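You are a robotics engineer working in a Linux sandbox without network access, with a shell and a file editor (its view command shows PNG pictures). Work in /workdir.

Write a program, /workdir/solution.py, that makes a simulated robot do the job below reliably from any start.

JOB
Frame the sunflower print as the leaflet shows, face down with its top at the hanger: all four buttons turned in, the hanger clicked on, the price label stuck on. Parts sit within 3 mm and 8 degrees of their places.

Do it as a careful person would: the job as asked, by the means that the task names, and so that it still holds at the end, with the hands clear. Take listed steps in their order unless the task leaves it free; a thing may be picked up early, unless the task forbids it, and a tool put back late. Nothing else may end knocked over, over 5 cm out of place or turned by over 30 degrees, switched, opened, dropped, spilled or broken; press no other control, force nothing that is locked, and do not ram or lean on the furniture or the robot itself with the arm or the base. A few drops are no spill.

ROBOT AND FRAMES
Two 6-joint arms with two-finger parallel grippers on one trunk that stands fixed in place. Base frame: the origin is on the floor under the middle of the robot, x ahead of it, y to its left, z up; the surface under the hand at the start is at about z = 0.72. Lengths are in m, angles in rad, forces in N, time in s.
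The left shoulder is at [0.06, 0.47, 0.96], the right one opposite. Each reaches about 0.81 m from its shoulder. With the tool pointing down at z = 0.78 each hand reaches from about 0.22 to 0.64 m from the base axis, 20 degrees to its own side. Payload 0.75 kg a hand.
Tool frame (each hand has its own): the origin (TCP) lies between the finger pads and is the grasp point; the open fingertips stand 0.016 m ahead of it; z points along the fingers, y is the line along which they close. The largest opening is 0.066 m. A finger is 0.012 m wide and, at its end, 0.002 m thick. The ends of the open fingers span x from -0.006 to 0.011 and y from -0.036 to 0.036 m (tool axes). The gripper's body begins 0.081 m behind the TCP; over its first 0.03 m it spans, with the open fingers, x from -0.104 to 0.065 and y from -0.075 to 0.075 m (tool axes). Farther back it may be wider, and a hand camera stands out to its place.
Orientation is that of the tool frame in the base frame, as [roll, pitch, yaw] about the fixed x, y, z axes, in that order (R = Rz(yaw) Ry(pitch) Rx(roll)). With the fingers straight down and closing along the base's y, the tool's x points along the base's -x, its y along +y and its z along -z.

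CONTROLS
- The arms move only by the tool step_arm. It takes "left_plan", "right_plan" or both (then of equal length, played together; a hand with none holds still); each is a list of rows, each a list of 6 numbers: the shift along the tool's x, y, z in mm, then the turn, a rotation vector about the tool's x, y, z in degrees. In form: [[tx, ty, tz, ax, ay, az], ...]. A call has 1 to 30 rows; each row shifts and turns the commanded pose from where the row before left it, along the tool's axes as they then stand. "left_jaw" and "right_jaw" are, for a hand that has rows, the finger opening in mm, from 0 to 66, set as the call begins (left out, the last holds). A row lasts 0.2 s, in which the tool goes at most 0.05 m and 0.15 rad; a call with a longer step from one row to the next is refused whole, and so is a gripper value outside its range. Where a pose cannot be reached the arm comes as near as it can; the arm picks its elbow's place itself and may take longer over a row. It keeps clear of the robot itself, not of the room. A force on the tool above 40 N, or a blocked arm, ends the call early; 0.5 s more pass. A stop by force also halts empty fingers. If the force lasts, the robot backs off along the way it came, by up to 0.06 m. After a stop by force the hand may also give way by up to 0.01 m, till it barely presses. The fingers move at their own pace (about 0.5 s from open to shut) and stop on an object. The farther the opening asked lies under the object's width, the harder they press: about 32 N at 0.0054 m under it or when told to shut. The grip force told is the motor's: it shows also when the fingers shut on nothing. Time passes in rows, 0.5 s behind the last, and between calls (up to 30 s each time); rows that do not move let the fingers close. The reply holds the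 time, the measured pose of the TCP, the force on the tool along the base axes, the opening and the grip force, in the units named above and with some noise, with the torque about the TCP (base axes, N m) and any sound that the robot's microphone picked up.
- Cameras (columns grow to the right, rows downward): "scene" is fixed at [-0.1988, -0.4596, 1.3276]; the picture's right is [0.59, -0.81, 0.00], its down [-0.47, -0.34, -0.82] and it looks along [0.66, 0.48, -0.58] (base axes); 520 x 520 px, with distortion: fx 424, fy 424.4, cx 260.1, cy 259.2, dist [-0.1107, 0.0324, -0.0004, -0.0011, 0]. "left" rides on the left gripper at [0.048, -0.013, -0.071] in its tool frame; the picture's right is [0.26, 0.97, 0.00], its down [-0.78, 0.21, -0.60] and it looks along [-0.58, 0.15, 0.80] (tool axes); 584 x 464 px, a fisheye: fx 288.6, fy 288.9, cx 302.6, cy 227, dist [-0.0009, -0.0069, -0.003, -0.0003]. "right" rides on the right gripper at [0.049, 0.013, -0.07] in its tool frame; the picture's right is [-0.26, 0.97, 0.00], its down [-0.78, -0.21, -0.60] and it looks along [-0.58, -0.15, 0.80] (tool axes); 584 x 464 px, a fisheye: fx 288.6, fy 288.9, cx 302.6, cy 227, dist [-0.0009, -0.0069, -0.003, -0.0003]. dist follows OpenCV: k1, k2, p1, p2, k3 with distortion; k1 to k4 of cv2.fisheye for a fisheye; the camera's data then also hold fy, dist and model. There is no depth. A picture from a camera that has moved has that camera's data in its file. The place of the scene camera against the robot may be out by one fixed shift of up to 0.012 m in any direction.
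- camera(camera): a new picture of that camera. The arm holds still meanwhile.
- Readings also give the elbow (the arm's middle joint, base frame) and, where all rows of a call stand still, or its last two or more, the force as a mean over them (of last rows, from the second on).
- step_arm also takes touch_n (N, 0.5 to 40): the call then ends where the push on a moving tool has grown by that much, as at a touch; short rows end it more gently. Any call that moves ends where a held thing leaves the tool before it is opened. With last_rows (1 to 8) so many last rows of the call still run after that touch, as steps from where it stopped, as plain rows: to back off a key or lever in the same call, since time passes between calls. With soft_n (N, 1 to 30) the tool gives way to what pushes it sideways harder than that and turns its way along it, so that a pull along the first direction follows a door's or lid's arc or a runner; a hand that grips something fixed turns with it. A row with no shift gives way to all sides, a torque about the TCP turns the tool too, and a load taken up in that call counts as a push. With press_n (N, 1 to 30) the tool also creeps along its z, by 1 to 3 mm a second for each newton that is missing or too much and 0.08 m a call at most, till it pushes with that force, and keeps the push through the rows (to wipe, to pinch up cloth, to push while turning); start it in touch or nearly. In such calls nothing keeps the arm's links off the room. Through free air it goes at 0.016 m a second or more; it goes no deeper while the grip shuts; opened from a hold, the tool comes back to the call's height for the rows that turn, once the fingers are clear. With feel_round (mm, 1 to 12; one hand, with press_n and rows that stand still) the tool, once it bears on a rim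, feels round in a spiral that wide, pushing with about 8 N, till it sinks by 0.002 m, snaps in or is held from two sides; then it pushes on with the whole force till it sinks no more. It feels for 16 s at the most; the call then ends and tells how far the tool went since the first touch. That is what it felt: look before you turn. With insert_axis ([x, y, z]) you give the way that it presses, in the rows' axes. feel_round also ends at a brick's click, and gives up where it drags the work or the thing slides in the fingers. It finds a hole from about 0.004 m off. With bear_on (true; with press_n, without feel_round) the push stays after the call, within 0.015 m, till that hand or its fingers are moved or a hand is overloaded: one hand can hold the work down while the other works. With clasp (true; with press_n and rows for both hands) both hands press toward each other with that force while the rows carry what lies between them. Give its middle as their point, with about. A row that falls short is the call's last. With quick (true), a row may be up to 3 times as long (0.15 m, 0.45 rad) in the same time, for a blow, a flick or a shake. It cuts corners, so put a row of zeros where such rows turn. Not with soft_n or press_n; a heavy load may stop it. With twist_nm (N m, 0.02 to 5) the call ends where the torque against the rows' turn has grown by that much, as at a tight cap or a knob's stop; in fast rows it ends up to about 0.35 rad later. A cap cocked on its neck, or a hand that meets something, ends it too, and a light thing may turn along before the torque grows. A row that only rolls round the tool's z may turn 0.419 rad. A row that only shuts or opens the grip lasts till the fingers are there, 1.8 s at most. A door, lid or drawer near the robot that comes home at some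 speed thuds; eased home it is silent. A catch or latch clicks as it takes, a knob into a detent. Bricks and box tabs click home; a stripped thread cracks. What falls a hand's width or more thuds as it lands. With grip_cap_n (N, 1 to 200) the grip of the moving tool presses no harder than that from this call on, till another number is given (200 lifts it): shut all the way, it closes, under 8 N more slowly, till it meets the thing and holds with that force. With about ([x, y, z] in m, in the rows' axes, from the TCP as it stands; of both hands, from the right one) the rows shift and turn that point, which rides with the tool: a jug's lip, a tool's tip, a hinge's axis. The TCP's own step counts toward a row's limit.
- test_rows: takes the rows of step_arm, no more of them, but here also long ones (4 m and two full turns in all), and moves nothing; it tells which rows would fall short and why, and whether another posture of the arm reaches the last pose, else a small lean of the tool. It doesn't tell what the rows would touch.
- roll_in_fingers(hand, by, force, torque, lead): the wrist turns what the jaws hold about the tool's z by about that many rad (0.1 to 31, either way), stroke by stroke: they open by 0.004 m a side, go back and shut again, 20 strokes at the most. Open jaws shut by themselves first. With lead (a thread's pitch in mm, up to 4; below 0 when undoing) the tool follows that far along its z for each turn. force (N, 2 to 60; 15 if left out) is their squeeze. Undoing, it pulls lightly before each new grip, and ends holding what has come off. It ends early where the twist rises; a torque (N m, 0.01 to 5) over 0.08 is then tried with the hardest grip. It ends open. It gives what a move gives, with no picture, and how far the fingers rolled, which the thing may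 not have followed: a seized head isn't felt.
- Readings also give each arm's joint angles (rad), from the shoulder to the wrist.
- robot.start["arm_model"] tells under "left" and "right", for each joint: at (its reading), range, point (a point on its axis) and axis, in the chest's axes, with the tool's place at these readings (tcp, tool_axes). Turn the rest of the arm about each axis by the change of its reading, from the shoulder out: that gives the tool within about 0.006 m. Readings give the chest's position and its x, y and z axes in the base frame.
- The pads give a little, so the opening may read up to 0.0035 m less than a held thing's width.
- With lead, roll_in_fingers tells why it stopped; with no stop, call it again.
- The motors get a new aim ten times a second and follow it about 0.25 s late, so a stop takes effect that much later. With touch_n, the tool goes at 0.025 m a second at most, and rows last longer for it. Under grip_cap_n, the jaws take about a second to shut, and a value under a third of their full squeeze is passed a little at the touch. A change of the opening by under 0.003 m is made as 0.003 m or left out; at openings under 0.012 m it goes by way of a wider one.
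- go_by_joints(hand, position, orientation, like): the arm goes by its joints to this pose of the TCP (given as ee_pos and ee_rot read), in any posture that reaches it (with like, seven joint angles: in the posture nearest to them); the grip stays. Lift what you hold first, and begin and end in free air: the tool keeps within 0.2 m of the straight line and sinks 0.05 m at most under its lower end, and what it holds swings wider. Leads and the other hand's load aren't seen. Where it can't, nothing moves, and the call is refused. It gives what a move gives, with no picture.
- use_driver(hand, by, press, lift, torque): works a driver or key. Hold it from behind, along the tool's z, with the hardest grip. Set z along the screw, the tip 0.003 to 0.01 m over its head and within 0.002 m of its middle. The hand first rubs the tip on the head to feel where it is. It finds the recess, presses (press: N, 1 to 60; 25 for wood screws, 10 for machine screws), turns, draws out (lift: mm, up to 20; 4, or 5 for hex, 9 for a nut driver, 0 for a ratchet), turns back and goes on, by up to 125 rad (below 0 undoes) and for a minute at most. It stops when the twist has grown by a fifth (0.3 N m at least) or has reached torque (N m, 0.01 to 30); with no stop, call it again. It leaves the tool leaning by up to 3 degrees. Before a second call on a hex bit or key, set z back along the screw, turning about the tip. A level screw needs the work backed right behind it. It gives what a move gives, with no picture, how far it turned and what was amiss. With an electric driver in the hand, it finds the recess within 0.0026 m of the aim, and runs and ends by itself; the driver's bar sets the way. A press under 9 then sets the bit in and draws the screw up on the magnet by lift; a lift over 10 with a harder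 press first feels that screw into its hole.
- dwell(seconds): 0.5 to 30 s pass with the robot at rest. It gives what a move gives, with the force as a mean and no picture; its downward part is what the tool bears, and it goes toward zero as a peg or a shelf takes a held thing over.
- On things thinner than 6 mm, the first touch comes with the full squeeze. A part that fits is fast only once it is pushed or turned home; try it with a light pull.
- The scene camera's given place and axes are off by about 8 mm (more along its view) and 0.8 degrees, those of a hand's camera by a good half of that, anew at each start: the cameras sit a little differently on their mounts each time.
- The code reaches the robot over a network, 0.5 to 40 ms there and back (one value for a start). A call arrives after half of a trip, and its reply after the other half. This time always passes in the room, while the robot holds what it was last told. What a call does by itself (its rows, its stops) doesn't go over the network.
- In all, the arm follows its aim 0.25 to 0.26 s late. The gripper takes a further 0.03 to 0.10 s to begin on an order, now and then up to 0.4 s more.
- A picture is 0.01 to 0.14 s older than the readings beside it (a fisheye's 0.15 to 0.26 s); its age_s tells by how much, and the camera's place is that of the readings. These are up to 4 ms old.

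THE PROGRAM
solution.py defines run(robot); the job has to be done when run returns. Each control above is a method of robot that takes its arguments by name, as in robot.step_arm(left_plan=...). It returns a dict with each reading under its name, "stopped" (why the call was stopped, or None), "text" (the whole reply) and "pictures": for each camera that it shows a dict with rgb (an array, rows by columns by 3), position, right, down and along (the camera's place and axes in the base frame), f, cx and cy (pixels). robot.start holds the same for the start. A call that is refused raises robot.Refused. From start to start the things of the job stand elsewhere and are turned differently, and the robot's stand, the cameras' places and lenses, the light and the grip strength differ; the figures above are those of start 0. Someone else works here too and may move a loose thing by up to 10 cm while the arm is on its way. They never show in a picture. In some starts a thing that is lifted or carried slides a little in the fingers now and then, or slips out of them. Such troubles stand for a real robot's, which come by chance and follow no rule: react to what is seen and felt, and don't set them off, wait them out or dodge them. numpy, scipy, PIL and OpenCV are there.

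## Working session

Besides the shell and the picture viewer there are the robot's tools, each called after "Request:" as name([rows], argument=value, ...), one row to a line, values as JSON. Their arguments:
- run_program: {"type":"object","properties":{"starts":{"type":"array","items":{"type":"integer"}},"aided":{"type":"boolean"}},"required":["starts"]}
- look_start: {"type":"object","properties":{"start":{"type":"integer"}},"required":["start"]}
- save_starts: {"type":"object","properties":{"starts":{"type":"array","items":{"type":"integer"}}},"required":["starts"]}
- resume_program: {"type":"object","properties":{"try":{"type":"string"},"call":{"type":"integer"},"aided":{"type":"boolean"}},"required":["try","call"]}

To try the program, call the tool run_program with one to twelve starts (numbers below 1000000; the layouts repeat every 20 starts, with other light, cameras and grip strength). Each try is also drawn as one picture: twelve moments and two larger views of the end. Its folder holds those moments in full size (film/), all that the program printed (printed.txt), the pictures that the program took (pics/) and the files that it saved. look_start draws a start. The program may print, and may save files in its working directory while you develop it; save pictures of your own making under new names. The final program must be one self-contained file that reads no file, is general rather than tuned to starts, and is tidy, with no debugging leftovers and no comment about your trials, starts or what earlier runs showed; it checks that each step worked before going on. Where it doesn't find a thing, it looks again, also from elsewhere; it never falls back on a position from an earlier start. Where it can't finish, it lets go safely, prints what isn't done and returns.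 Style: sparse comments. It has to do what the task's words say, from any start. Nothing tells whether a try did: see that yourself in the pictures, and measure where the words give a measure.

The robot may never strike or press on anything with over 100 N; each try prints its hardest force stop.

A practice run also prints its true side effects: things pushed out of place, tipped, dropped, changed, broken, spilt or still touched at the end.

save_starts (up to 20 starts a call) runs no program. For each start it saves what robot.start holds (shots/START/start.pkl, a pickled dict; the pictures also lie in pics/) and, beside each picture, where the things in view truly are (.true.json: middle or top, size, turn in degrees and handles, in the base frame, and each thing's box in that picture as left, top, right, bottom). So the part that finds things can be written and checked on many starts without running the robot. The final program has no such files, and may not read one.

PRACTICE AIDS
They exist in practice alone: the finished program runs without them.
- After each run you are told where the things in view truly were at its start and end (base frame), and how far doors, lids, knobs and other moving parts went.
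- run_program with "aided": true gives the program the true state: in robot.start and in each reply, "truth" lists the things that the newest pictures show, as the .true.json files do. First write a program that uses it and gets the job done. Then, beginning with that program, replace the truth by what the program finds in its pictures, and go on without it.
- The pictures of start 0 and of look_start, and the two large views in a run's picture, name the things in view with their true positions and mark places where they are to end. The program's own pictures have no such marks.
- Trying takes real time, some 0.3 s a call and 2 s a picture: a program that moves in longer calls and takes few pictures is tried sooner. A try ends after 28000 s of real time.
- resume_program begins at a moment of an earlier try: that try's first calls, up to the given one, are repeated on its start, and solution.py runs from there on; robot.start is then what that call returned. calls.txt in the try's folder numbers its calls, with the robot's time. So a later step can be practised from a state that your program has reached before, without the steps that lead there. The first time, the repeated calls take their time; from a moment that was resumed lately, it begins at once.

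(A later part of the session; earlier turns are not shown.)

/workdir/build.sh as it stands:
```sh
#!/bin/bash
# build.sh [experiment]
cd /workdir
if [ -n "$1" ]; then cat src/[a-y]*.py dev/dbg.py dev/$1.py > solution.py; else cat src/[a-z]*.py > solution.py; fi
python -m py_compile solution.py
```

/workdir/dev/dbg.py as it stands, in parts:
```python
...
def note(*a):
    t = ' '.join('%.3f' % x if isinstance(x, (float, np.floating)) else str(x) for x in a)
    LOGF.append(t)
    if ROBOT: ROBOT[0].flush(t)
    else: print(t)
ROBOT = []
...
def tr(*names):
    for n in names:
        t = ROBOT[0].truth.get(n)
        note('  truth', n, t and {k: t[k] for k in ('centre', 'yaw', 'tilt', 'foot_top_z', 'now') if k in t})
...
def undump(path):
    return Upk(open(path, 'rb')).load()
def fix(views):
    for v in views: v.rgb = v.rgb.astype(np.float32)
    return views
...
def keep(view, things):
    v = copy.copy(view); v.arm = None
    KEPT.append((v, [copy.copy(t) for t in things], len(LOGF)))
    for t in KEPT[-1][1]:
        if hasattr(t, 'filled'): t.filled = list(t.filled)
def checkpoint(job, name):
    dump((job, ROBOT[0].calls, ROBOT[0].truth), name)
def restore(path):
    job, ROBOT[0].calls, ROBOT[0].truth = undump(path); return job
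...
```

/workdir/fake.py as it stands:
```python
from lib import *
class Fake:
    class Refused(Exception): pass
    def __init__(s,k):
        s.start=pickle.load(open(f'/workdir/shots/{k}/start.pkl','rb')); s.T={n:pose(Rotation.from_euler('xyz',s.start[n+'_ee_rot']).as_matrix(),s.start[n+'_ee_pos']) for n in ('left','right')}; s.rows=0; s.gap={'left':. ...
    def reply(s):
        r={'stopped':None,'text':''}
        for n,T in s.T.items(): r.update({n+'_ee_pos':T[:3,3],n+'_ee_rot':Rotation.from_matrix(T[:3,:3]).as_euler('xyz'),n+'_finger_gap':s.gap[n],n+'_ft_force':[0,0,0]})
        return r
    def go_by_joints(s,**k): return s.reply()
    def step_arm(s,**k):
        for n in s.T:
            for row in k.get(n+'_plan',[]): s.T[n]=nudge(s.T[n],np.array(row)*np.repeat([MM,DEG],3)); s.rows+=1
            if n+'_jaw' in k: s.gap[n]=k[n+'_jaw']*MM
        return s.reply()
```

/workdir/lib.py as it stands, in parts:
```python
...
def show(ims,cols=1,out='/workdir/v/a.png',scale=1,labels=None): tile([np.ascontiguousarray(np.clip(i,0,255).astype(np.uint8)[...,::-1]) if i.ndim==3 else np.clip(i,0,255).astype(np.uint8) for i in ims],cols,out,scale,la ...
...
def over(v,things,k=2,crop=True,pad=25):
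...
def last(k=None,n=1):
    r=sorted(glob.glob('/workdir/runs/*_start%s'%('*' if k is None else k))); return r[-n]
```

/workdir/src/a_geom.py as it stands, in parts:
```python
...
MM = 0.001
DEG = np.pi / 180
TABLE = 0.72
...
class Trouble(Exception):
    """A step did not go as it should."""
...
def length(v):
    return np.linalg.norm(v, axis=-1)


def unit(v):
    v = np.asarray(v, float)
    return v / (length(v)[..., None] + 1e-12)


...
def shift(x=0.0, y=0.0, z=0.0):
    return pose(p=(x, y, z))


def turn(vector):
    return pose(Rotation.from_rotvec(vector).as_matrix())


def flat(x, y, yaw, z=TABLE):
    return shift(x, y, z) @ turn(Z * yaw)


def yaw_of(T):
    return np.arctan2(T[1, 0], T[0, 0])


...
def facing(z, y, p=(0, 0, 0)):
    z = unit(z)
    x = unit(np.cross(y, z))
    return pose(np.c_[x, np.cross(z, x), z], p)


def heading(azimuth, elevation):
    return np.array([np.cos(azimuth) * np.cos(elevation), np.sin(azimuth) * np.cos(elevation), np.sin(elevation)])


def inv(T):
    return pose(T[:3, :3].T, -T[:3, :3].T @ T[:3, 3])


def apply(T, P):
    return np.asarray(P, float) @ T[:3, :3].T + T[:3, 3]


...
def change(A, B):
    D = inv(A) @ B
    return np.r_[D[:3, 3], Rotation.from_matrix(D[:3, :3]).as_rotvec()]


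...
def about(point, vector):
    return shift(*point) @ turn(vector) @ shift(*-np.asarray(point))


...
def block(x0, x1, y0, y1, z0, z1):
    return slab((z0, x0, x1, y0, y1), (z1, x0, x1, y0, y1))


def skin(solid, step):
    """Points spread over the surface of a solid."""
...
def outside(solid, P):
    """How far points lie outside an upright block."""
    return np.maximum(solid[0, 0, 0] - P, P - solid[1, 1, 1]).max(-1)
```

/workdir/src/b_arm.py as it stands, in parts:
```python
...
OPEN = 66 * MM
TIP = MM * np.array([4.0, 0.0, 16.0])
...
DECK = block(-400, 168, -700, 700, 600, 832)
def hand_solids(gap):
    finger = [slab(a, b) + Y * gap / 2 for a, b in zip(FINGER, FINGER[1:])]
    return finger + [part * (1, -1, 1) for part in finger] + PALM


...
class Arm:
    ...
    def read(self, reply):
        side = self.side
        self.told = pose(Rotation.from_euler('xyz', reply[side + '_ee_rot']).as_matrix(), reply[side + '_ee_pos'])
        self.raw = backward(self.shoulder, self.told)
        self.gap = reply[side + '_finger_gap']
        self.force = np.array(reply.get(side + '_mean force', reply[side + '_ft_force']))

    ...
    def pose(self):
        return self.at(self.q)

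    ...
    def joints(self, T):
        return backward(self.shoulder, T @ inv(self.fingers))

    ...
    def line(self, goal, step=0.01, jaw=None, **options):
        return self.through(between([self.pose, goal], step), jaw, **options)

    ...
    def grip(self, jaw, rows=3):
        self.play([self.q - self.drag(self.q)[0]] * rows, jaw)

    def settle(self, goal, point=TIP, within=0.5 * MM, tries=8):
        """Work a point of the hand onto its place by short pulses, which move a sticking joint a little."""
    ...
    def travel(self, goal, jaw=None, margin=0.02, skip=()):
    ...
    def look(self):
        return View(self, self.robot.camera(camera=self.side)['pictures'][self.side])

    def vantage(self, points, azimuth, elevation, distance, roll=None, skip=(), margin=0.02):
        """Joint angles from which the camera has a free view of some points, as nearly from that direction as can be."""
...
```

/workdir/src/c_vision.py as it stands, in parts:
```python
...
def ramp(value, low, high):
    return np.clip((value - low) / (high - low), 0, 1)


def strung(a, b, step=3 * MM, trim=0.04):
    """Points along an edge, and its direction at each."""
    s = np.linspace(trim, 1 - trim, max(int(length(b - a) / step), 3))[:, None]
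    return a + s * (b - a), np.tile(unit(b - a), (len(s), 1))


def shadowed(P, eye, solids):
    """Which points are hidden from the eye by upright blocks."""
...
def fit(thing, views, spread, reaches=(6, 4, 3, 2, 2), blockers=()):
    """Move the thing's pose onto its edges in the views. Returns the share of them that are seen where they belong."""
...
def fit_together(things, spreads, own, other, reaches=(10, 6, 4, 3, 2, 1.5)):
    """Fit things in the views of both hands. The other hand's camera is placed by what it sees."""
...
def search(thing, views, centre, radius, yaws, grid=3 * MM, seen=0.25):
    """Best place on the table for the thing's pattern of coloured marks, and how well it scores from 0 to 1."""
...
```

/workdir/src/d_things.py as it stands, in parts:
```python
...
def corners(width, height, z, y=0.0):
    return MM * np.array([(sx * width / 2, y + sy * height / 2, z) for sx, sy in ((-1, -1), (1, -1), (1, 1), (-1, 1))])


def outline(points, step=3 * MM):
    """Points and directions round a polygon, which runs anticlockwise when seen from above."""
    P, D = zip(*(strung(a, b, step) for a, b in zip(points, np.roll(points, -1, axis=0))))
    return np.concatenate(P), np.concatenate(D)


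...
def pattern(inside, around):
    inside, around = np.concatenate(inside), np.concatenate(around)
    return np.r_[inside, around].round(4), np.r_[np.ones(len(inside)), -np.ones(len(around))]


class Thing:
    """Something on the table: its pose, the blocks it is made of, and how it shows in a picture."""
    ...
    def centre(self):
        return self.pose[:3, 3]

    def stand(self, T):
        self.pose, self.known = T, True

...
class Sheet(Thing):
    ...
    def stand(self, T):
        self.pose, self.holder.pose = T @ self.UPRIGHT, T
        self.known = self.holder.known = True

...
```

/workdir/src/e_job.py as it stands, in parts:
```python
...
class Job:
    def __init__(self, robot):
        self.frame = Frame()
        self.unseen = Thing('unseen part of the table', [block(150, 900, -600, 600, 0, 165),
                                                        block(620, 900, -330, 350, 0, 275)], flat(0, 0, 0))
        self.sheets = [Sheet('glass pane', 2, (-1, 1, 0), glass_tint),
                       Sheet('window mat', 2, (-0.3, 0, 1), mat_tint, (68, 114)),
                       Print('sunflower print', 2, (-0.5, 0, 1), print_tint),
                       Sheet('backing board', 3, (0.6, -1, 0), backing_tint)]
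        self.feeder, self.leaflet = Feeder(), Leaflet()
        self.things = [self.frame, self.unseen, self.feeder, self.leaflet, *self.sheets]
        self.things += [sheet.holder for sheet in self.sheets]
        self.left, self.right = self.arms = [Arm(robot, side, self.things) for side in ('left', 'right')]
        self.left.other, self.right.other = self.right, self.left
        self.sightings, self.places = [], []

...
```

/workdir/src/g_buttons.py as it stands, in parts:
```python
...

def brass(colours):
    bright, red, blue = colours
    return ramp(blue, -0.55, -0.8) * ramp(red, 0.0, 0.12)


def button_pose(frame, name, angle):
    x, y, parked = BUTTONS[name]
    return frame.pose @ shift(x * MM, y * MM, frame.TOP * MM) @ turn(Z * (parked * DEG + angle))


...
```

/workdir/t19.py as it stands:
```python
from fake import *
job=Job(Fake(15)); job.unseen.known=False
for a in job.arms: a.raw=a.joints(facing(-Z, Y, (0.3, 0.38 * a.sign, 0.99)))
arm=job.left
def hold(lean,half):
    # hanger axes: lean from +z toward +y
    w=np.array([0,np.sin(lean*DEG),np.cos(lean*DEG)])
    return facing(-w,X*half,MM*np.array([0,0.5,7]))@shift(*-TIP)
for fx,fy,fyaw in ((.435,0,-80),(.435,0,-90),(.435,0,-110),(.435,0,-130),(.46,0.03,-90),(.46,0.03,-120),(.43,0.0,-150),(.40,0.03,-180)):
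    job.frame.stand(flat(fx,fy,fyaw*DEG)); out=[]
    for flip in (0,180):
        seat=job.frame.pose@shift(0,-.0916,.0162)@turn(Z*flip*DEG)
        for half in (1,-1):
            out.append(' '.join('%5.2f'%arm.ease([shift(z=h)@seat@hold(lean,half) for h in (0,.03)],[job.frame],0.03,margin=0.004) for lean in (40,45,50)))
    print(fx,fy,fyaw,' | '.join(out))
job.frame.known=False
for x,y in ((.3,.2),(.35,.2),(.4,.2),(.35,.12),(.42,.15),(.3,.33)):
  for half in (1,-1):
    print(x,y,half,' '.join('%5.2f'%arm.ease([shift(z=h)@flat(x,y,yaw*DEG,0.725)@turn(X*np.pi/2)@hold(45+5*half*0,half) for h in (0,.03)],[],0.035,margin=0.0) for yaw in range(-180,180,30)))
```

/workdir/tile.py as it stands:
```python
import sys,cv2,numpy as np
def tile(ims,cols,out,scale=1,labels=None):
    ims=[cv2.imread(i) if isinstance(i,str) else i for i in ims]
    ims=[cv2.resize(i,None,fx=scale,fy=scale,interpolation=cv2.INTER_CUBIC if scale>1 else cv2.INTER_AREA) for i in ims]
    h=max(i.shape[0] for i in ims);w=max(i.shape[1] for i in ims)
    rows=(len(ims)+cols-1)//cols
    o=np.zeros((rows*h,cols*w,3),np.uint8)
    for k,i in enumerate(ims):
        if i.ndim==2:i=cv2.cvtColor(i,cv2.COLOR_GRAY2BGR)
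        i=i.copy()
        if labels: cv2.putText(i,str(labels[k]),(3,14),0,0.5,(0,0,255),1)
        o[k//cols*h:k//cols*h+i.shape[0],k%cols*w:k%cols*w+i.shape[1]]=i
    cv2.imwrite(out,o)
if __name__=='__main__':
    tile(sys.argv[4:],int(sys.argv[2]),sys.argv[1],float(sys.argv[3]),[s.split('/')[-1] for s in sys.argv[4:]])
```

View /workdir/v/a.png

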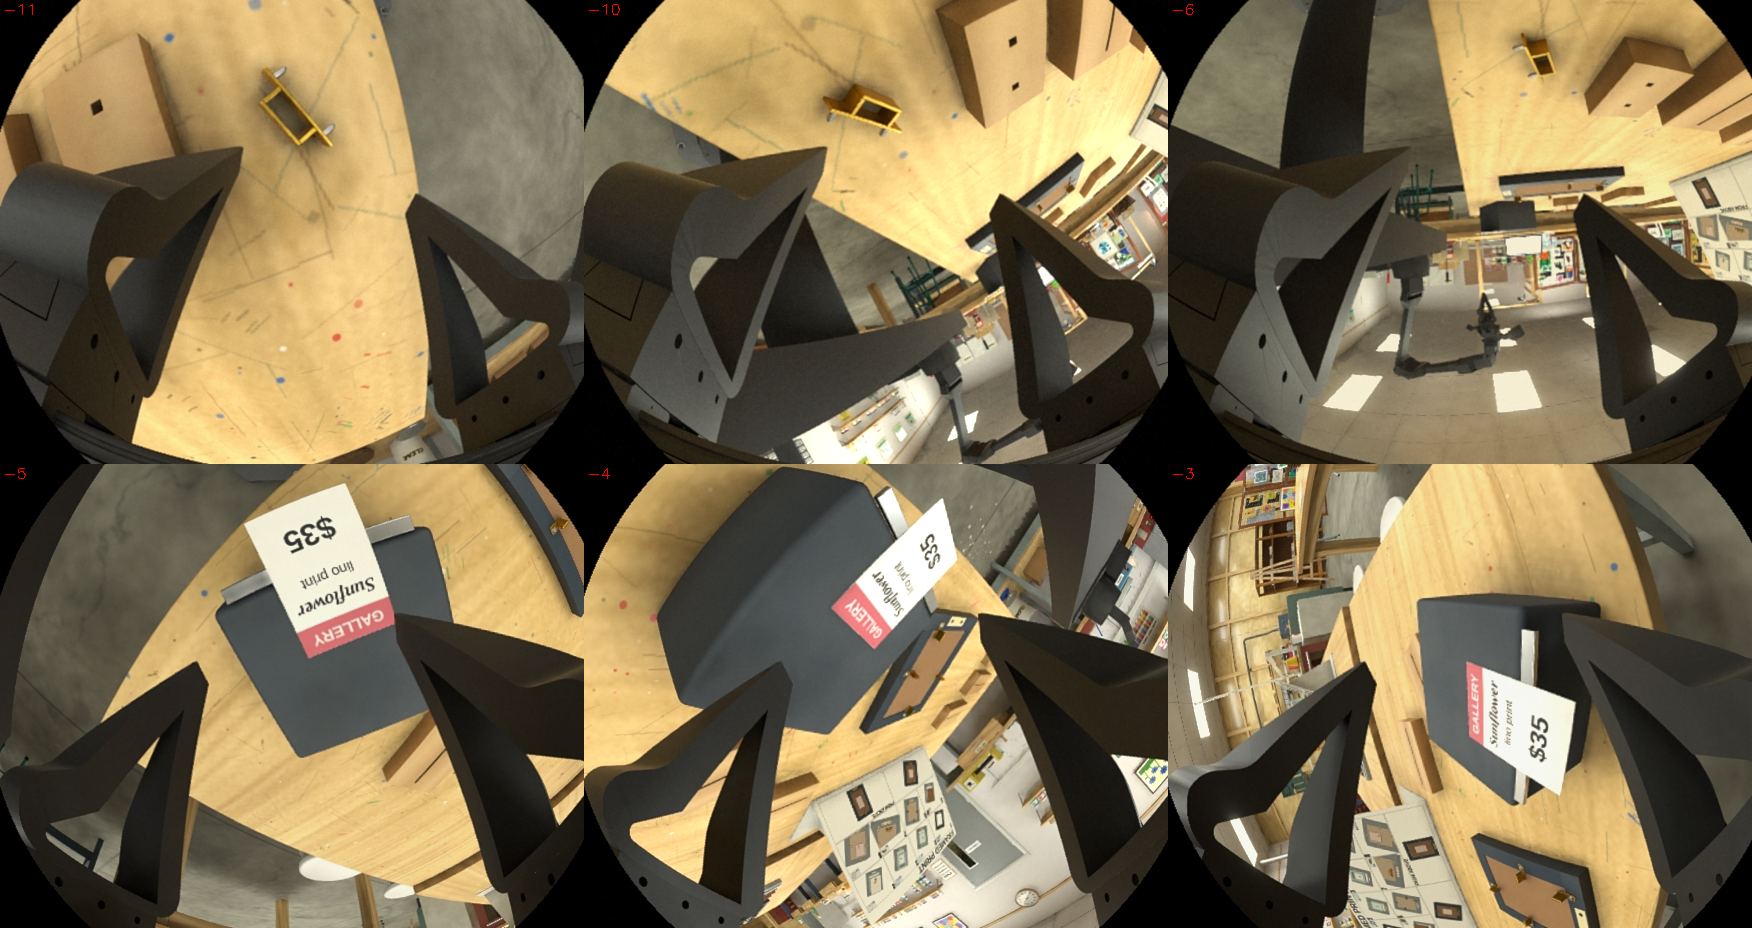

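View /workdir/start0/pics/000_scene.png

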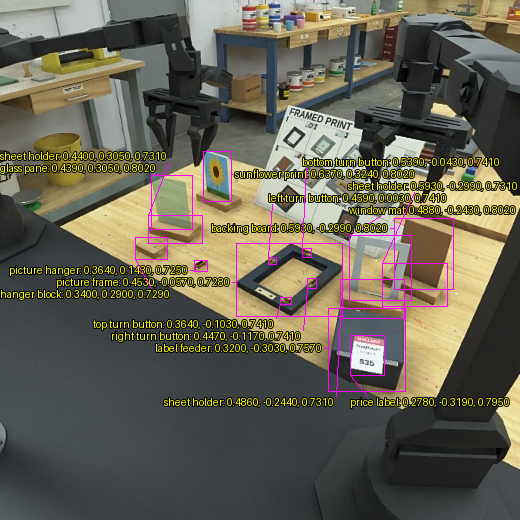

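```bash
cd /workdir; cat >> src/d_things.py <<'E'


def brass(colours):
    bright, red, blue = colours
    return ramp(blue, -0.55, -0.8) * ramp(red, 0.0, 0.12)


class Hanger(Thing):
    """x along its plate, z from the pegs toward the bridge."""
    ON_SIDE = shift(z=5 * MM) @ turn(X * np.pi / 2)
    ON_BACK = shift(z=11 * MM) @ turn(X * np.pi)
    contrast, faint, least = (0.45, 0, -1), 5, 40

    def __init__(self):
        Thing.__init__(self, 'picture hanger', [block(-20, 20, -5, 5, 0, 1.5), block(-11, 11, -5, 5, 9.5, 11),
                                                block(-11, -9, -5, 5, 0, 11), block(9, 11, -5, 5, 0, 11)])
        self.bulk, self.tint = [block(-20, 20, -5, 5, -6, 11)], brass

    def edges(self, eye):
        found = []
        for part, axis, i, j in itertools.product(self.solids, range(3), (0, 1), (0, 1)):
            a, b = np.moveaxis(part, 2 - axis, 2)[i, j]
            faces = np.delete(np.eye(3), axis, 0)[::-1] * [[2 * i - 1], [2 * j - 1]]
            if np.prod(faces @ (eye - a)) < 0 and length(b - a) > 3 * MM:
                P, D = strung(a, b, MM, 0.1)
                left = unit(np.cross(eye - P, D))
                sign = -np.sign(left @ faces.sum(0))
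                beside = P - 0.6 * MM * left * sign[:, None]
                clear = ~shadowed(beside + 0.05 * unit(P - eye), eye, self.solids)
                found.append(np.c_[P, D, sign][clear])
        found = np.concatenate(found)
        return found[:, :3], found[:, 3:6], found[:, 6]

    def marks(self):
        body = MM * np.array([(x, y, 5) for x in (-9, -3, 3, 9) for y in (-1, -6, -10)] + [(x, -1, 5) for x in (-16, 16)])
        return pattern([body], [outline(corners(60, 40, 5, -4), 0.008)[0]])
E
python - <<'E'
import re
s=open('/workdir/src/g_buttons.py').read()
a=s.index('def brass'); b=s.index('def button_pose')
open('/workdir/src/g_buttons.py','w').write(s[:a]+s[b:])
E
cat > t20.py <<'E'
from lib import *
K=undump('/workdir/runs/026_start15/kept.pkl'); ims=[]
for i in range(-11,-5):
    v=K[i][0]; fix([v]); h=Hanger()
    sc,T=search(h,[v],(0.34,0.3),0.1,np.arange(0,360,10)*DEG,2*MM)
    res=[]
    for d in (0,180):
        h.pose=T@about(-5*MM*Y,Z*d*DEG)@h.ON_SIDE
        res.append((fit(h,[v],[5*MM,3*MM,5*MM,.02,.3,.02],(10,6,4,3,2,1.5)),h.pose))
    sh,h.pose=max(res,key=lambda r:r[0])
    print(i,round(float(sc),2),yaw_of(T)/DEG,[round(r[0],2) for r in res],apply(h.pose,2.5*MM*Z),yaw_of(h.pose)/DEG)
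    ims.append(over(v,[h],6,pad=12))
show(ims,3)
E
python t20.py
```

```text
-11 0.52 109.99999999999999 [np.float64(0.6), np.float64(0.0)] [0.4358 0.3158 0.7248] 91.92417152314533
-10 0.87 109.99999999999999 [np.float64(0.93), np.float64(0.5)] [0.3218 0.3531 0.725 ] 114.45735331352863
-9 0.67 180.0 [np.float64(0.33), np.float64(0.15)] [0.3326 0.3582 0.7251] -179.42791937926566
-8 0.1 0.0 [np.float64(0.02), np.float64(0.48)] [0.3211 0.3611 0.725 ] 178.81712488836678
-7 0.0 0.0 [np.float64(0.0), np.float64(0.0)] [0.24   0.1975 0.725 ] 0.0
-6 0.8 109.99999999999999 [np.float64(0.92), np.float64(0.77)] [0.321  0.3527 0.7262] 115.29356982362557
```

View /workdir/v/a.png

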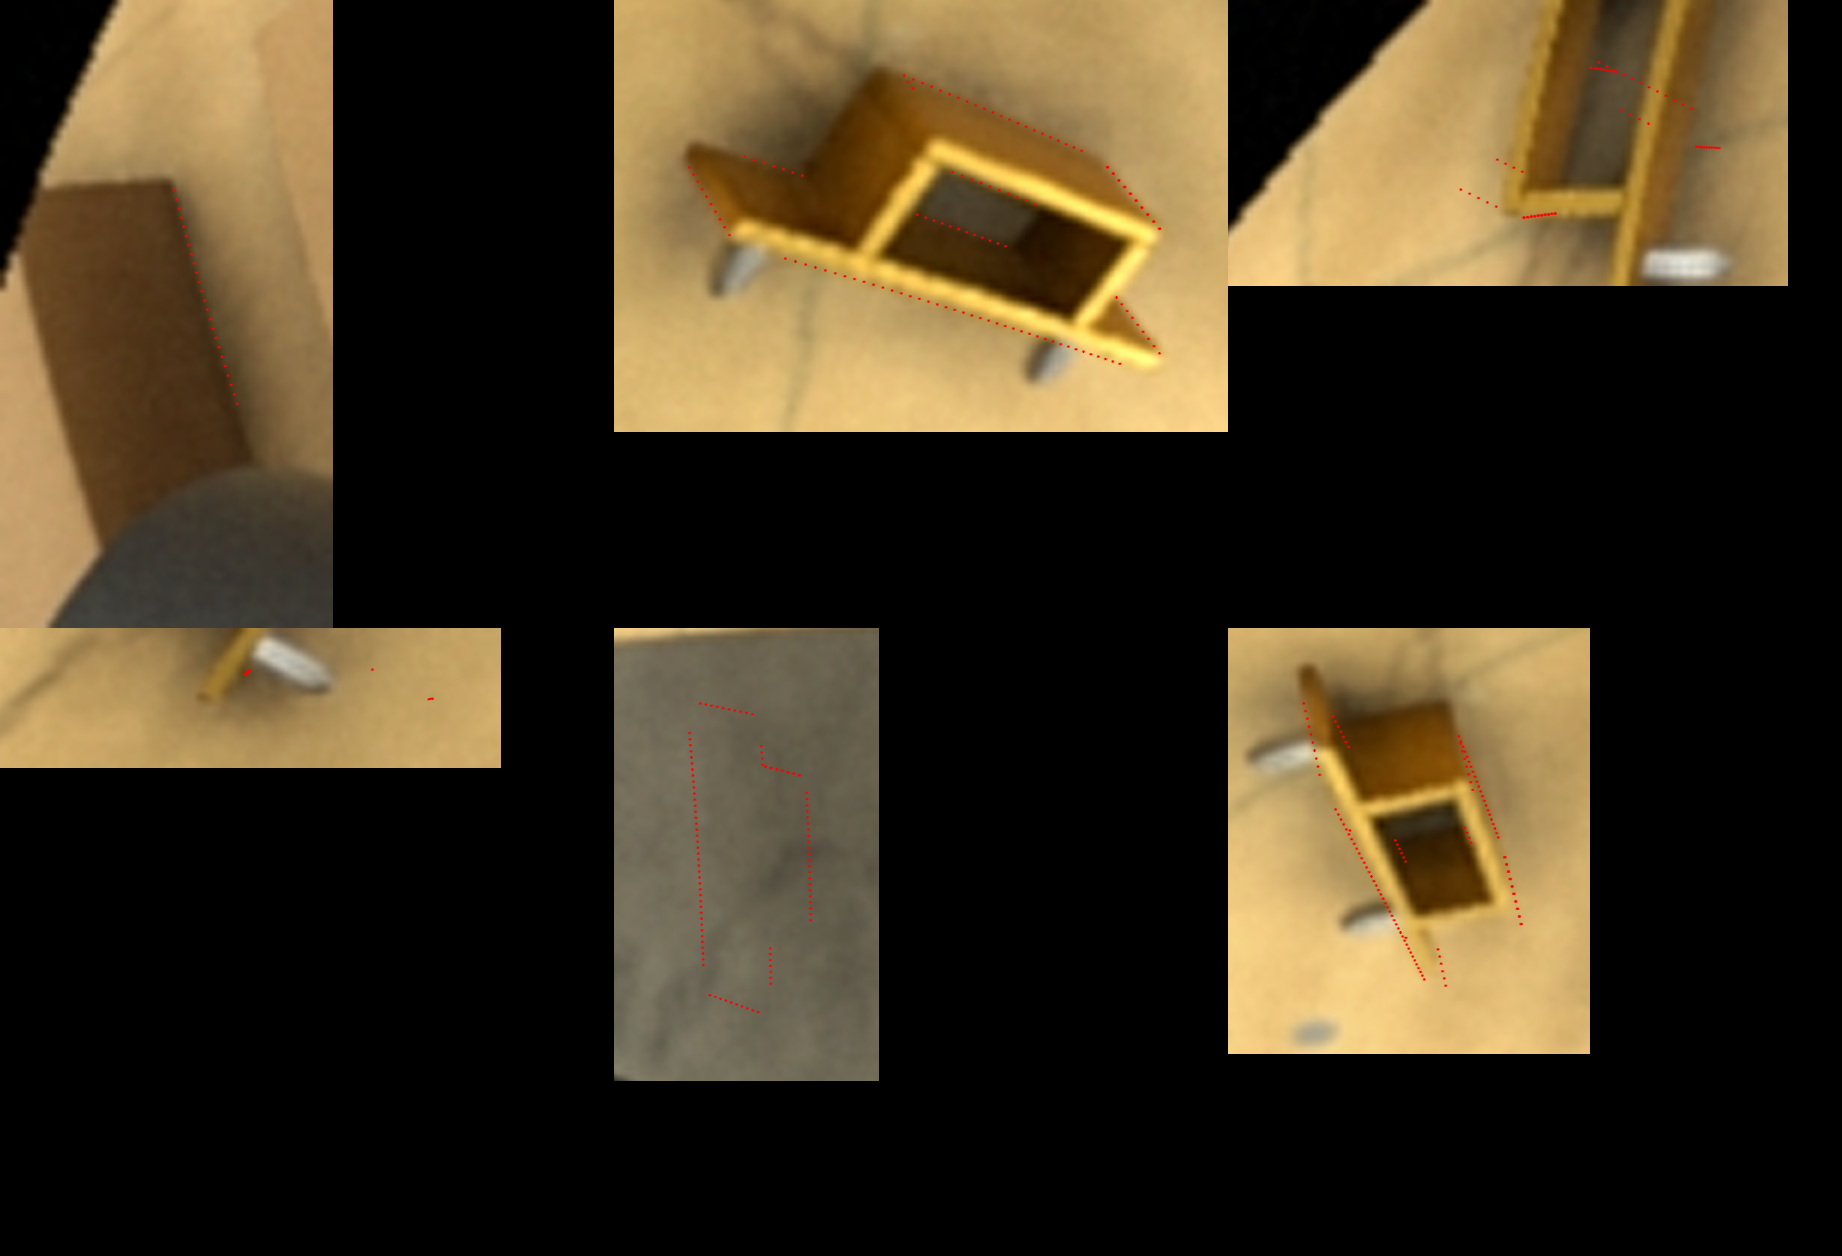

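```bash
cd /workdir; python - <<'E'
s=open('src/d_things.py').read()
s=s.replace("""    return ramp(blue, -0.55, -0.8) * ramp(red, 0.0, 0.12)""","""    return ramp(blue + 0.5 * red, -0.5, -0.72) * ramp(red, 0.0, 0.1)""")
s=s.replace("""            a, b = np.moveaxis(part, 2 - axis, 2)[i, j]
            faces = np.delete(np.eye(3), axis, 0)[::-1] * [[2 * i - 1], [2 * j - 1]]
""","""            a, b = np.moveaxis(part, axis, 2)[i, j]
            faces = np.delete([Z, X, Y], axis, 0) * [[2 * i - 1], [2 * j - 1]]
""")
s=s.replace("""        body = MM * np.array([(x, y, 5) for x in (-9, -3, 3, 9) for y in (-1, -6, -10)] + [(x, -1, 5) for x in (-16, 16)])
        return pattern([body], [outline(corners(60, 40, 5, -4), 0.008)[0]])""","""        plate = [(x, -0.7, z) for x in (-18, -14, -5, 5, 14, 18) for z in (4, 7)]
        bridge = [(x, y, z) for x, y in ((-10, -6), (-9, -10), (0, -10), (9, -10), (10, -6)) for z in (4, 7)]
        beside = MM * np.array([(x, y, 5) for x in (-19, 19) for y in (-9, -12)])
        return pattern([MM * np.array(plate + bridge)], [outline(corners(60, 40, 5, -4), 0.008)[0], beside])""")
open('src/d_things.py','w').write(s)
E
python t20.py
```

```text
-11 0.48 109.99999999999999 [np.float64(0.84), np.float64(0.54)] [0.32   0.3542 0.7253] 114.7275718159815
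-10 0.84 109.99999999999999 [np.float64(0.93), np.float64(0.6)] [0.3218 0.3536 0.7254] 114.3274486050214
-9 0.68 119.99999999999999 [np.float64(0.93), np.float64(0.62)] [0.3207 0.354  0.7235] 114.77956492185984
-8 0.08 0.0 [np.float64(0.25), np.float64(0.0)] [0.3297 0.3682 0.725 ] -1.852780689672702
-7 0.0 0.0 [np.float64(0.0), np.float64(0.0)] [0.24   0.1975 0.725 ] 0.0
-6 0.69 119.99999999999999 [np.float64(0.85), np.float64(0.71)] [0.3195 0.3564 0.7266] 115.23296481089756
```

View /workdir/v/a.png

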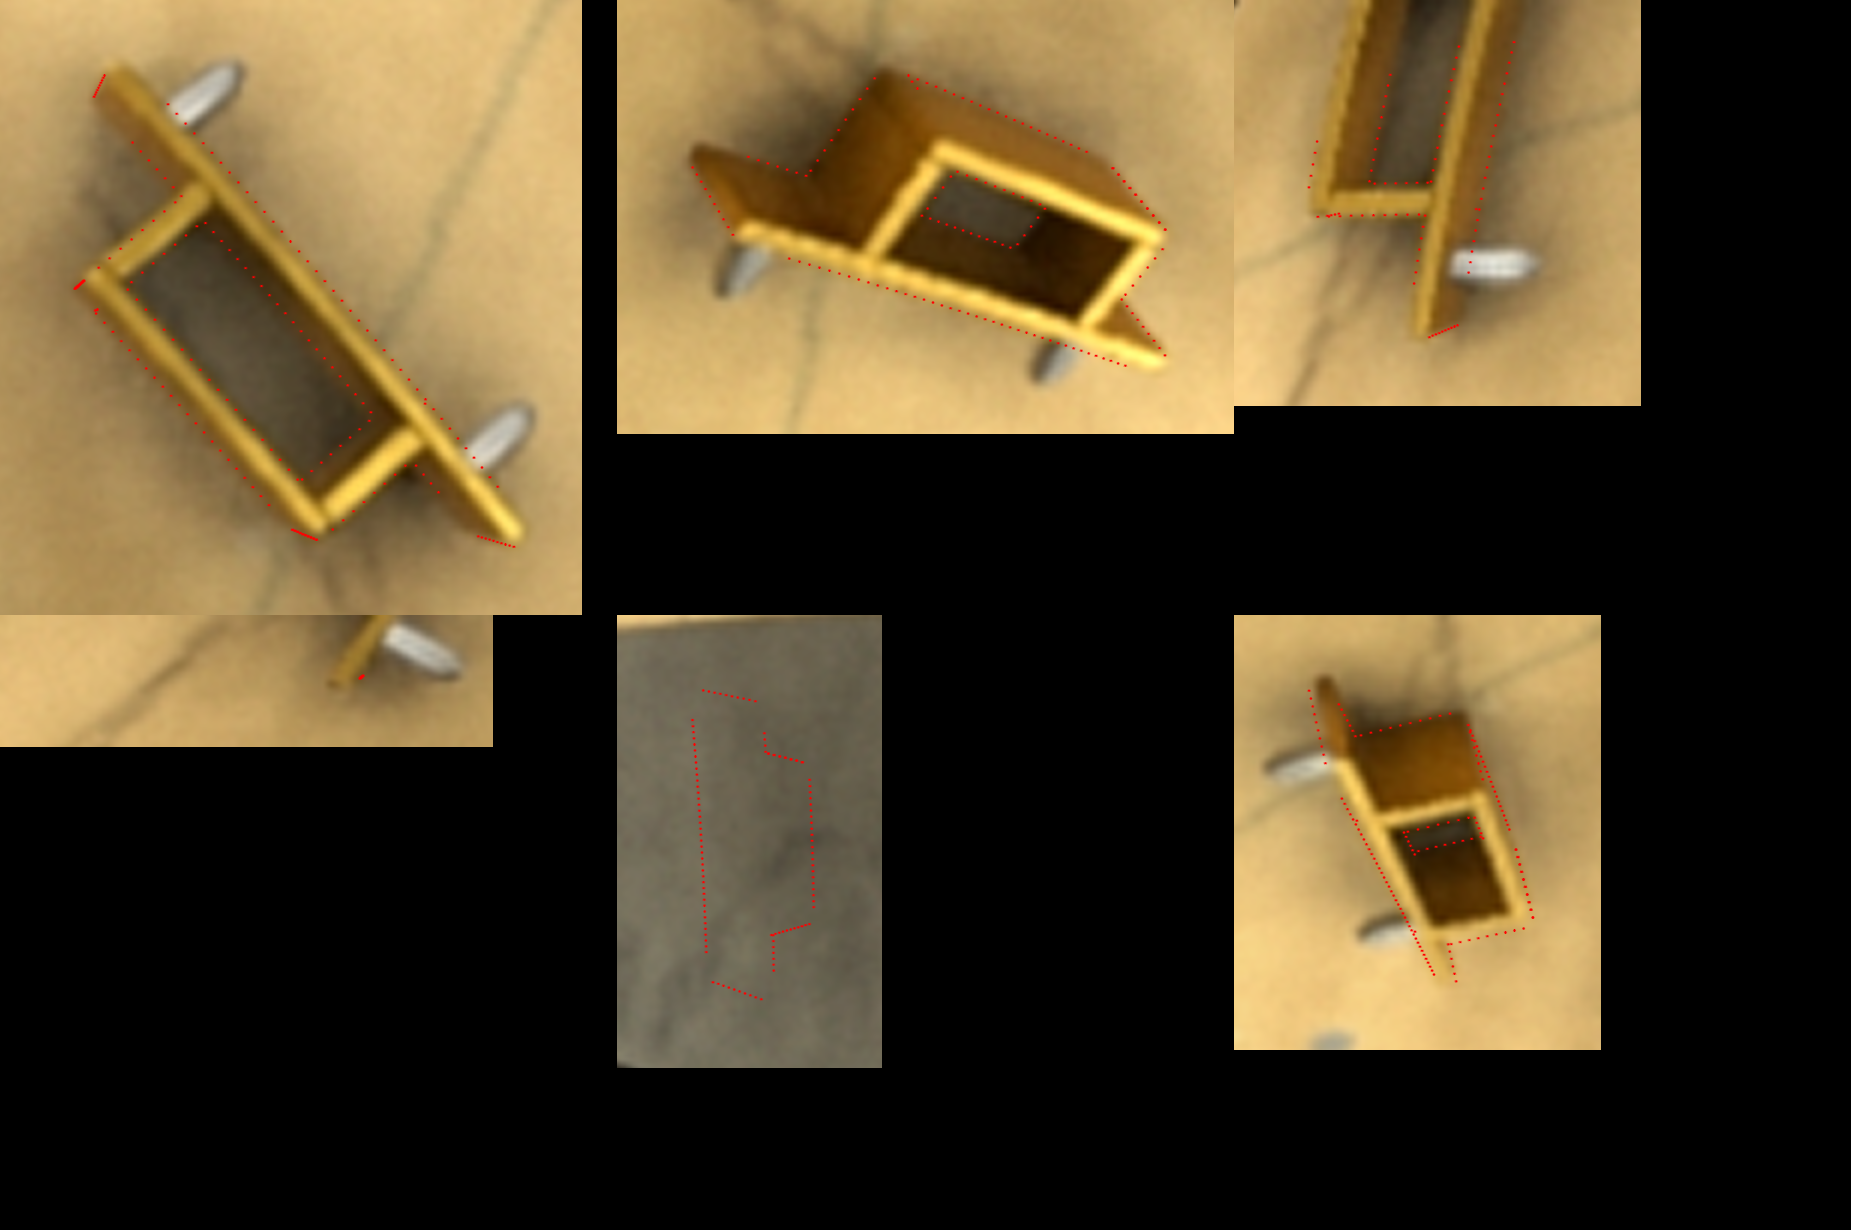

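```bash
cd /workdir; cat > src/h_hanger.py <<'E'


# ---------------------------------------------------------------- the hanger

SEAT = shift(0, -91.6 * MM, 16.2 * MM) @ turn(Z * np.pi)
LYING = [5 * MM, 3 * MM, 5 * MM, 0.02, 0.3, 0.02]
ALL_ROUND = np.arange(0, 360, 10) * DEG


def pinch(lean, half, y, z):
    """The hand's pose on the hanger, closing along its plate and leaning from its z toward its y."""
    return facing(-heading(np.pi / 2, (90 - lean) * DEG), X * half, MM * np.array([0, y, z])) @ shift(*-TIP)


def spot_hanger(hanger, view, centre, radius):
    score, T = search(hanger, [view], centre, radius, ALL_ROUND, 1.5 * MM)
    fits = []
    for half in (0, np.pi):
        hanger.pose = T @ about(-5 * MM * Y, Z * half) @ hanger.ON_SIDE
        fits.append((fit(hanger, [view], LYING, (10, 6, 4, 3, 2, 1.5)), hanger.pose))
    share, hanger.pose = max(fits, key=lambda option: option[0])
    note('hanger', score, [round(f[0], 2) for f in fits], apply(hanger.pose, 2.5 * MM * Z), yaw_of(hanger.pose) / DEG)
    keep(view, [hanger])
    return score > 0.3 and share > 0.7


def find_hanger(job):
    hanger, arm = job.hanger, job.left
    spots = [hanger.centre[:2]] if hanger.known else []
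    hanger.known = False
    for spot in spots + [(0.34, 0.22), (0.34, 0.35), (0.45, 0.2), (0.28, 0.1)]:
        arm.travel(arm.vantage(np.r_[spot, TABLE] + corners(160, 160, 0), np.pi, 60 * DEG, 0.24), OPEN)
        score, T = search(hanger, [arm.look()], spot, 0.15, ALL_ROUND, 2.5 * MM)
        note('search hanger', score, T[:2, 3])
        if score > 0.3:
            arm.travel(arm.vantage(T[:3, 3] + corners(50, 50, 5), np.pi, 65 * DEG, 0.15), OPEN)
            if spot_hanger(hanger, arm.look(), T[:2, 3], 0.03):
                hanger.known = True
                return
    raise Trouble('the hanger was not found')


def take_hanger(job, arm, hold, width):
    hanger = job.hanger
    arm.travel(arm.joints(shift(z=0.035) @ hanger.pose @ hold), OPEN, 0.012)
    if not spot_hanger(hanger, arm.look(), hanger.centre[:2], 0.012):
        raise Trouble('the hanger is no longer where it was')
    tr('picture hanger')
    hanger.pose = flat(*hanger.centre[:2], yaw_of(hanger.pose)) @ hanger.ON_SIDE
    goal = hanger.pose @ hold
    for height in (0.014, 0):
        arm.line(shift(z=height) @ goal, 0.005, width + 0.02)
        note('settle', arm.settle(shift(z=height) @ goal, within=0.7 * MM) / MM)
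    keep(arm.look(), [hanger])
    arm.grip(0)
    note('gap', arm.gap / MM)
    arm.load, hanger.known = (hanger, inv(arm.pose) @ hanger.pose), False
    arm.line(shift(z=0.04) @ goal, 0.008, free=False)


def fitting_holds(job, arm, T):
    """Slanted holds that serve both on the lying hanger and at its seat."""
    seat, skip = job.frame.pose @ SEAT, [job.hanger, job.frame]
    holds = [pinch(lean, -1, 0, 6.8) for lean in (42, 45, 48)]
    return [(min(arm.ease([shift(z=h) @ T @ hold for h in (0.035, 0)], [job.hanger], 0.042, margin=0),
                 arm.ease([shift(z=h) @ seat @ hold for h in (0.035, 0)], skip, 0.022, margin=0.004)), hold) for hold in holds]


def turn_hanger(job, arm):
    """Lay the hanger where it can be taken at a slant."""
    hanger, options = job.hanger, []
    for x, y, yaw in itertools.product((0.38, 0.42), (0.14, 0.17), (-90, -70, -110)):
        goal = flat(x, y, yaw * DEG) @ hanger.ON_SIDE
        ease = max(option[0] for option in fitting_holds(job, arm, goal))
        for half in (1, -1):
            hold = pinch(90, half, -2.5, 0.75)
            poses = [shift(z=h) @ T @ hold for T in (hanger.pose, goal) for h in (0.035, 0)]
            options.append((min(ease, arm.ease(poses[:2], [hanger], 0.06, margin=0), arm.ease(poses[2:], [hanger], 0.06, margin=0)), goal, hold))
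    ease, goal, hold = max(options, key=lambda option: option[0])
    note('turn hanger', ease, goal[:2, 3], yaw_of(goal) / DEG)
    take_hanger(job, arm, hold, 0.04)
    arm.travel(arm.joints(shift(z=0.04) @ goal @ hold))
    arm.line(shift(z=MM) @ goal @ hold, 0.006, free=False)
    arm.load = None
    hanger.stand(goal)
    arm.grip(OPEN)
    arm.line(shift(z=0.04) @ goal @ hold)
    spot_hanger(hanger, arm.look(), hanger.centre[:2], 0.02)
    tr('picture hanger')


def watch_hanger(job, arm):
    frame, (hanger, grip) = job.frame, arm.load
    own, other = arm.look(), arm.other.look()
    hanger.pose = arm.pose @ grip
    shares = fit_together([frame, hanger], [np.repeat([5 * MM, 0.02], 3), [0.5 * MM, 2 * MM, 2 * MM, 0.1, 0.02, 0.02]], own, other)
    arm.load = (hanger, inv(arm.pose) @ hanger.pose)
    note('watch', np.array(shares).round(2), (change(grip, arm.load[1]) / MM).round(1), 'to seat', (change(frame.pose @ SEAT, hanger.pose) / MM).round(1),
         'frame', (frame.centre / MM).round(1), yaw_of(frame.pose) / DEG)
    keep(own, [frame, hanger]); keep(other, [frame, hanger]); tr('picture hanger', 'picture frame')
    return min(shares)


def fit_hanger(job):
    frame, hanger, arm = job.frame, job.hanger, job.left
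    find_hanger(job)
    turn_hanger(job, arm)
    ease, hold = max(fitting_holds(job, arm, hanger.pose), key=lambda option: option[0])
    note('hold', ease)
    take_hanger(job, arm, hold, 0.022)

    def hand(height):
        return frame.pose @ SEAT @ shift(z=height * MM) @ inv(arm.load[1])

    arm.travel(arm.joints(hand(35)))
    other = arm.other
    other.travel(other.vantage(apply(frame.pose @ SEAT, corners(50, 20, 5)), yaw_of(frame.pose) + 20 * DEG, 35 * DEG, 0.16), OPEN)
    checkpoint(job, 'hover')
    watch_hanger(job, arm)
    for height in (14, 8.5):
        arm.line(hand(height), 0.004)
        note('settle', arm.settle(hand(height), apply(arm.load[1], -6 * MM * Z)) / MM)
        watch_hanger(job, arm)
    for height in (3, 0, -4, -8, -12):
        arm.line(hand(height), 0.002, free=False)
        note(ROBOT[0].last['text'][-400:])
        watch_hanger(job, arm)
    arm.line(hand(0), free=False)
    arm.load = None
    arm.grip(0.045)
    arm.line(shift(z=0.04) @ arm.pose)
    arm.grip(OPEN)
    keep(arm.look(), [frame, hanger]); keep(other.look(), [frame, hanger]); tr('picture hanger', 'picture frame')
E
sed -i 's/        self.feeder, self.leaflet = Feeder(), Leaflet()/        self.hanger, self.feeder, self.leaflet = Hanger(), Feeder(), Leaflet()/; s/self.things = \[self.frame, self.unseen, self.feeder/self.things = [self.frame, self.unseen, self.hanger, self.feeder/' src/e_job.py
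cat > dev/s11.py <<'E'
@experiment
def run(robot):
    job = restore('/workdir/runs/026_start15/buttoned.pkl')
    job.hanger = Hanger(); job.things.append(job.hanger)
    fit_hanger(job)
E
./build.sh s11; cat > t21.py <<'E'
from fake import *
job,_,_=undump('/workdir/runs/026_start15/buttoned.pkl')
job.hanger=Hanger(); arm=job.left
for x,y in itertools.product((0.34,0.38,0.42),(0.14,0.17,0.2)):
    print(x,y,[np.round([o[0] for o in fitting_holds(job,arm,flat(x,y,yaw*DEG)@Hanger.ON_SIDE)],2).tolist() for yaw in (-50,-70,-90,-110,-130,180)])
T=flat(.4,.15,-90*DEG)@Hanger.ON_SIDE@pinch(45,-1,0,6.8); print(T)
E
python t21.py
```

```text
0.34 0.14 [[-0.02, -0.02, -0.03], [-0.02, -0.02, -0.03], [-0.02, -0.02, -0.03], [-0.02, -0.02, -0.03], [-1.0, -1.0, -1.0], [-0.02, -0.02, -0.03]]
0.34 0.17 [[-0.02, -0.02, -0.03], [-0.02, -0.02, -0.03], [-0.02, -0.02, -0.03], [-0.02, -0.02, -0.03], [-1.0, -1.0, -1.0], [-0.02, -0.02, -0.03]]
0.34 0.2 [[-0.02, -0.02, -0.03], [-0.02, -0.02, -0.03], [-0.02, -0.02, -0.03], [-1.0, -1.0, -0.03], [-1.0, -1.0, -1.0], [-0.02, -0.02, -0.03]]
0.38 0.14 [[-0.02, -0.02, -0.03], [-0.02, -0.02, -0.03], [-0.02, -0.02, -0.03], [-0.02, -0.02, -0.03], [-1.0, -1.0, -1.0], [-0.02, -0.02, -0.03]]
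0.38 0.17 [[-0.02, -0.02, -0.03], [-0.02, -0.02, -0.03], [-0.02, -0.02, -0.03], [-0.02, -0.02, -0.03], [-1.0, -1.0, -1.0], [-0.02, -0.02, -0.03]]
0.38 0.2 [[-0.02, -0.02, -0.03], [-0.02, -0.02, -0.03], [-0.02, -0.02, -0.03], [-1.0, -0.02, -0.03], [-1.0, -1.0, -1.0], [-0.02, -0.02, -0.03]]
0.42 0.14 [[-0.02, -0.02, -0.03], [-0.02, -0.02, -0.03], [-0.02, -0.02, -0.03], [-0.02, -0.02, -0.03], [-1.0, -1.0, -1.0], [-0.02, -0.02, -0.03]]
0.42 0.17 [[-0.02, -0.02, -0.03], [-0.02, -0.02, -0.03], [-0.02, -0.02, -0.03], [-0.02, -0.02, -0.03], [-1.0, -1.0, -1.0], [-0.02, -0.02, -0.03]]
0.42 0.2 [[-0.02, -0.02, -0.03], [-0.02, -0.02, -0.03], [-0.02, -0.02, -0.03], [-0.02, -0.02, -0.03], [-1.0, -1.0, -1.0], [-0.02, -0.02, -0.03]]
[[-0.7071 -0.      0.7071  0.3847]
 [-0.      1.      0.      0.15  ]
 [-0.7071  0.     -0.7071  0.7391]
 [ 0.      0.      0.      1.    ]]
```

```bash
cd /workdir; python t19.py | head -8; cat >> t21.py <<'E'
print(job.frame.pose)
T=job.frame.pose@SEAT@pinch(45,-1,0,6.8); print(T, arm.ease([T],[job.frame],0.022,margin=0))
for p in hand_solids(0.022): 
    P=apply(T,skin(p,0.02)); print(P.min(0),P.max(0), outside(DECK,P).min())
E
python t21.py | tail -20
```

```text
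0.435 0 -80 -1.00 -1.00 -1.00 | -1.00 -1.00 -1.00 |  0.41  0.36  0.25 | -0.02 -0.02 -0.03
0.435 0 -90 -1.00 -1.00 -1.00 | -1.00 -1.00 -1.00 |  0.52  0.50  0.42 | -0.02 -0.02 -0.03
0.435 0 -110 -1.00 -1.00 -1.00 | -1.00 -1.00 -1.00 |  0.50  0.54  0.59 | -0.01 -0.02 -0.02
0.435 0 -130 -1.00 -1.00 -1.00 | -1.00 -1.00 -1.00 | -1.00  0.29  0.36 | -1.00  0.25 -0.00
0.46 0.03 -90 -1.00 -1.00 -1.00 | -1.00 -1.00 -1.00 |  0.57  0.55  0.52 |  0.43  0.34 -0.00
0.46 0.03 -120 -1.00 -1.00 -1.00 | -1.00 -1.00 -1.00 |  0.29  0.36  0.46 |  0.30  0.32 -0.00
0.43 0.0 -150 -1.00 -1.00 -1.00 | -1.00 -1.00 -1.00 | -1.00  0.26  0.27 | -1.00  0.23 -0.00
0.4 0.03 -180 -1.00 -1.00 -1.00 | -1.00 -1.00 -1.00 |  0.59  0.64  0.66 |  0.59  0.59 -0.00
 [-0.7071  0.     -0.7071  0.7391]
 [ 0.      0.      0.      1.    ]]
[[ 0.157   0.9876  0.0098  0.4339]
 [-0.9876  0.1569  0.0076 -0.005 ]
 [ 0.0059 -0.0109  0.9999  0.7204]
 [ 0.      0.      0.      1.    ]]
[[ 0.7052  0.157   0.6914  0.3298]
 [ 0.1163 -0.9876  0.1056 -0.0214]
 [ 0.6994  0.0059 -0.7147  0.753 ]
 [ 0.      0.      0.      1.    ]] -0.019671740412712108
[ 0.302  -0.0567  0.7406] [ 0.3496 -0.0294  0.7837] 0.13400688119232954
[ 0.2761 -0.0717  0.7598] [ 0.3287 -0.036   0.8157] 0.1080809458931615
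[ 0.2581 -0.0853  0.7743] [ 0.3216 -0.0401  0.8343] 0.09010542278113962
[ 0.2949 -0.0123  0.7405] [0.3458 0.0085 0.7834] 0.1269432480387747
[ 0.2668 -0.0134  0.7595] [0.3216 0.0181 0.8153] 0.098819737980723
[ 0.2471 -0.0162  0.7739] [0.3124 0.0263 0.8339] 0.07911754898672099
[ 0.2159 -0.1113  0.7881] [0.3081 0.0479 0.8581] 0.047926282426803274
[ 0.1483 -0.077   0.738 ] [ 0.2782 -0.0023  0.8604] -0.019671742689703176
[ 0.227  -0.0737  0.8043] [0.3325 0.0162 0.8995] 0.05901790304677898
[ 0.1502 -0.0876  0.8105] [0.2812 0.0101 0.9314] 0.021401675517610186
```

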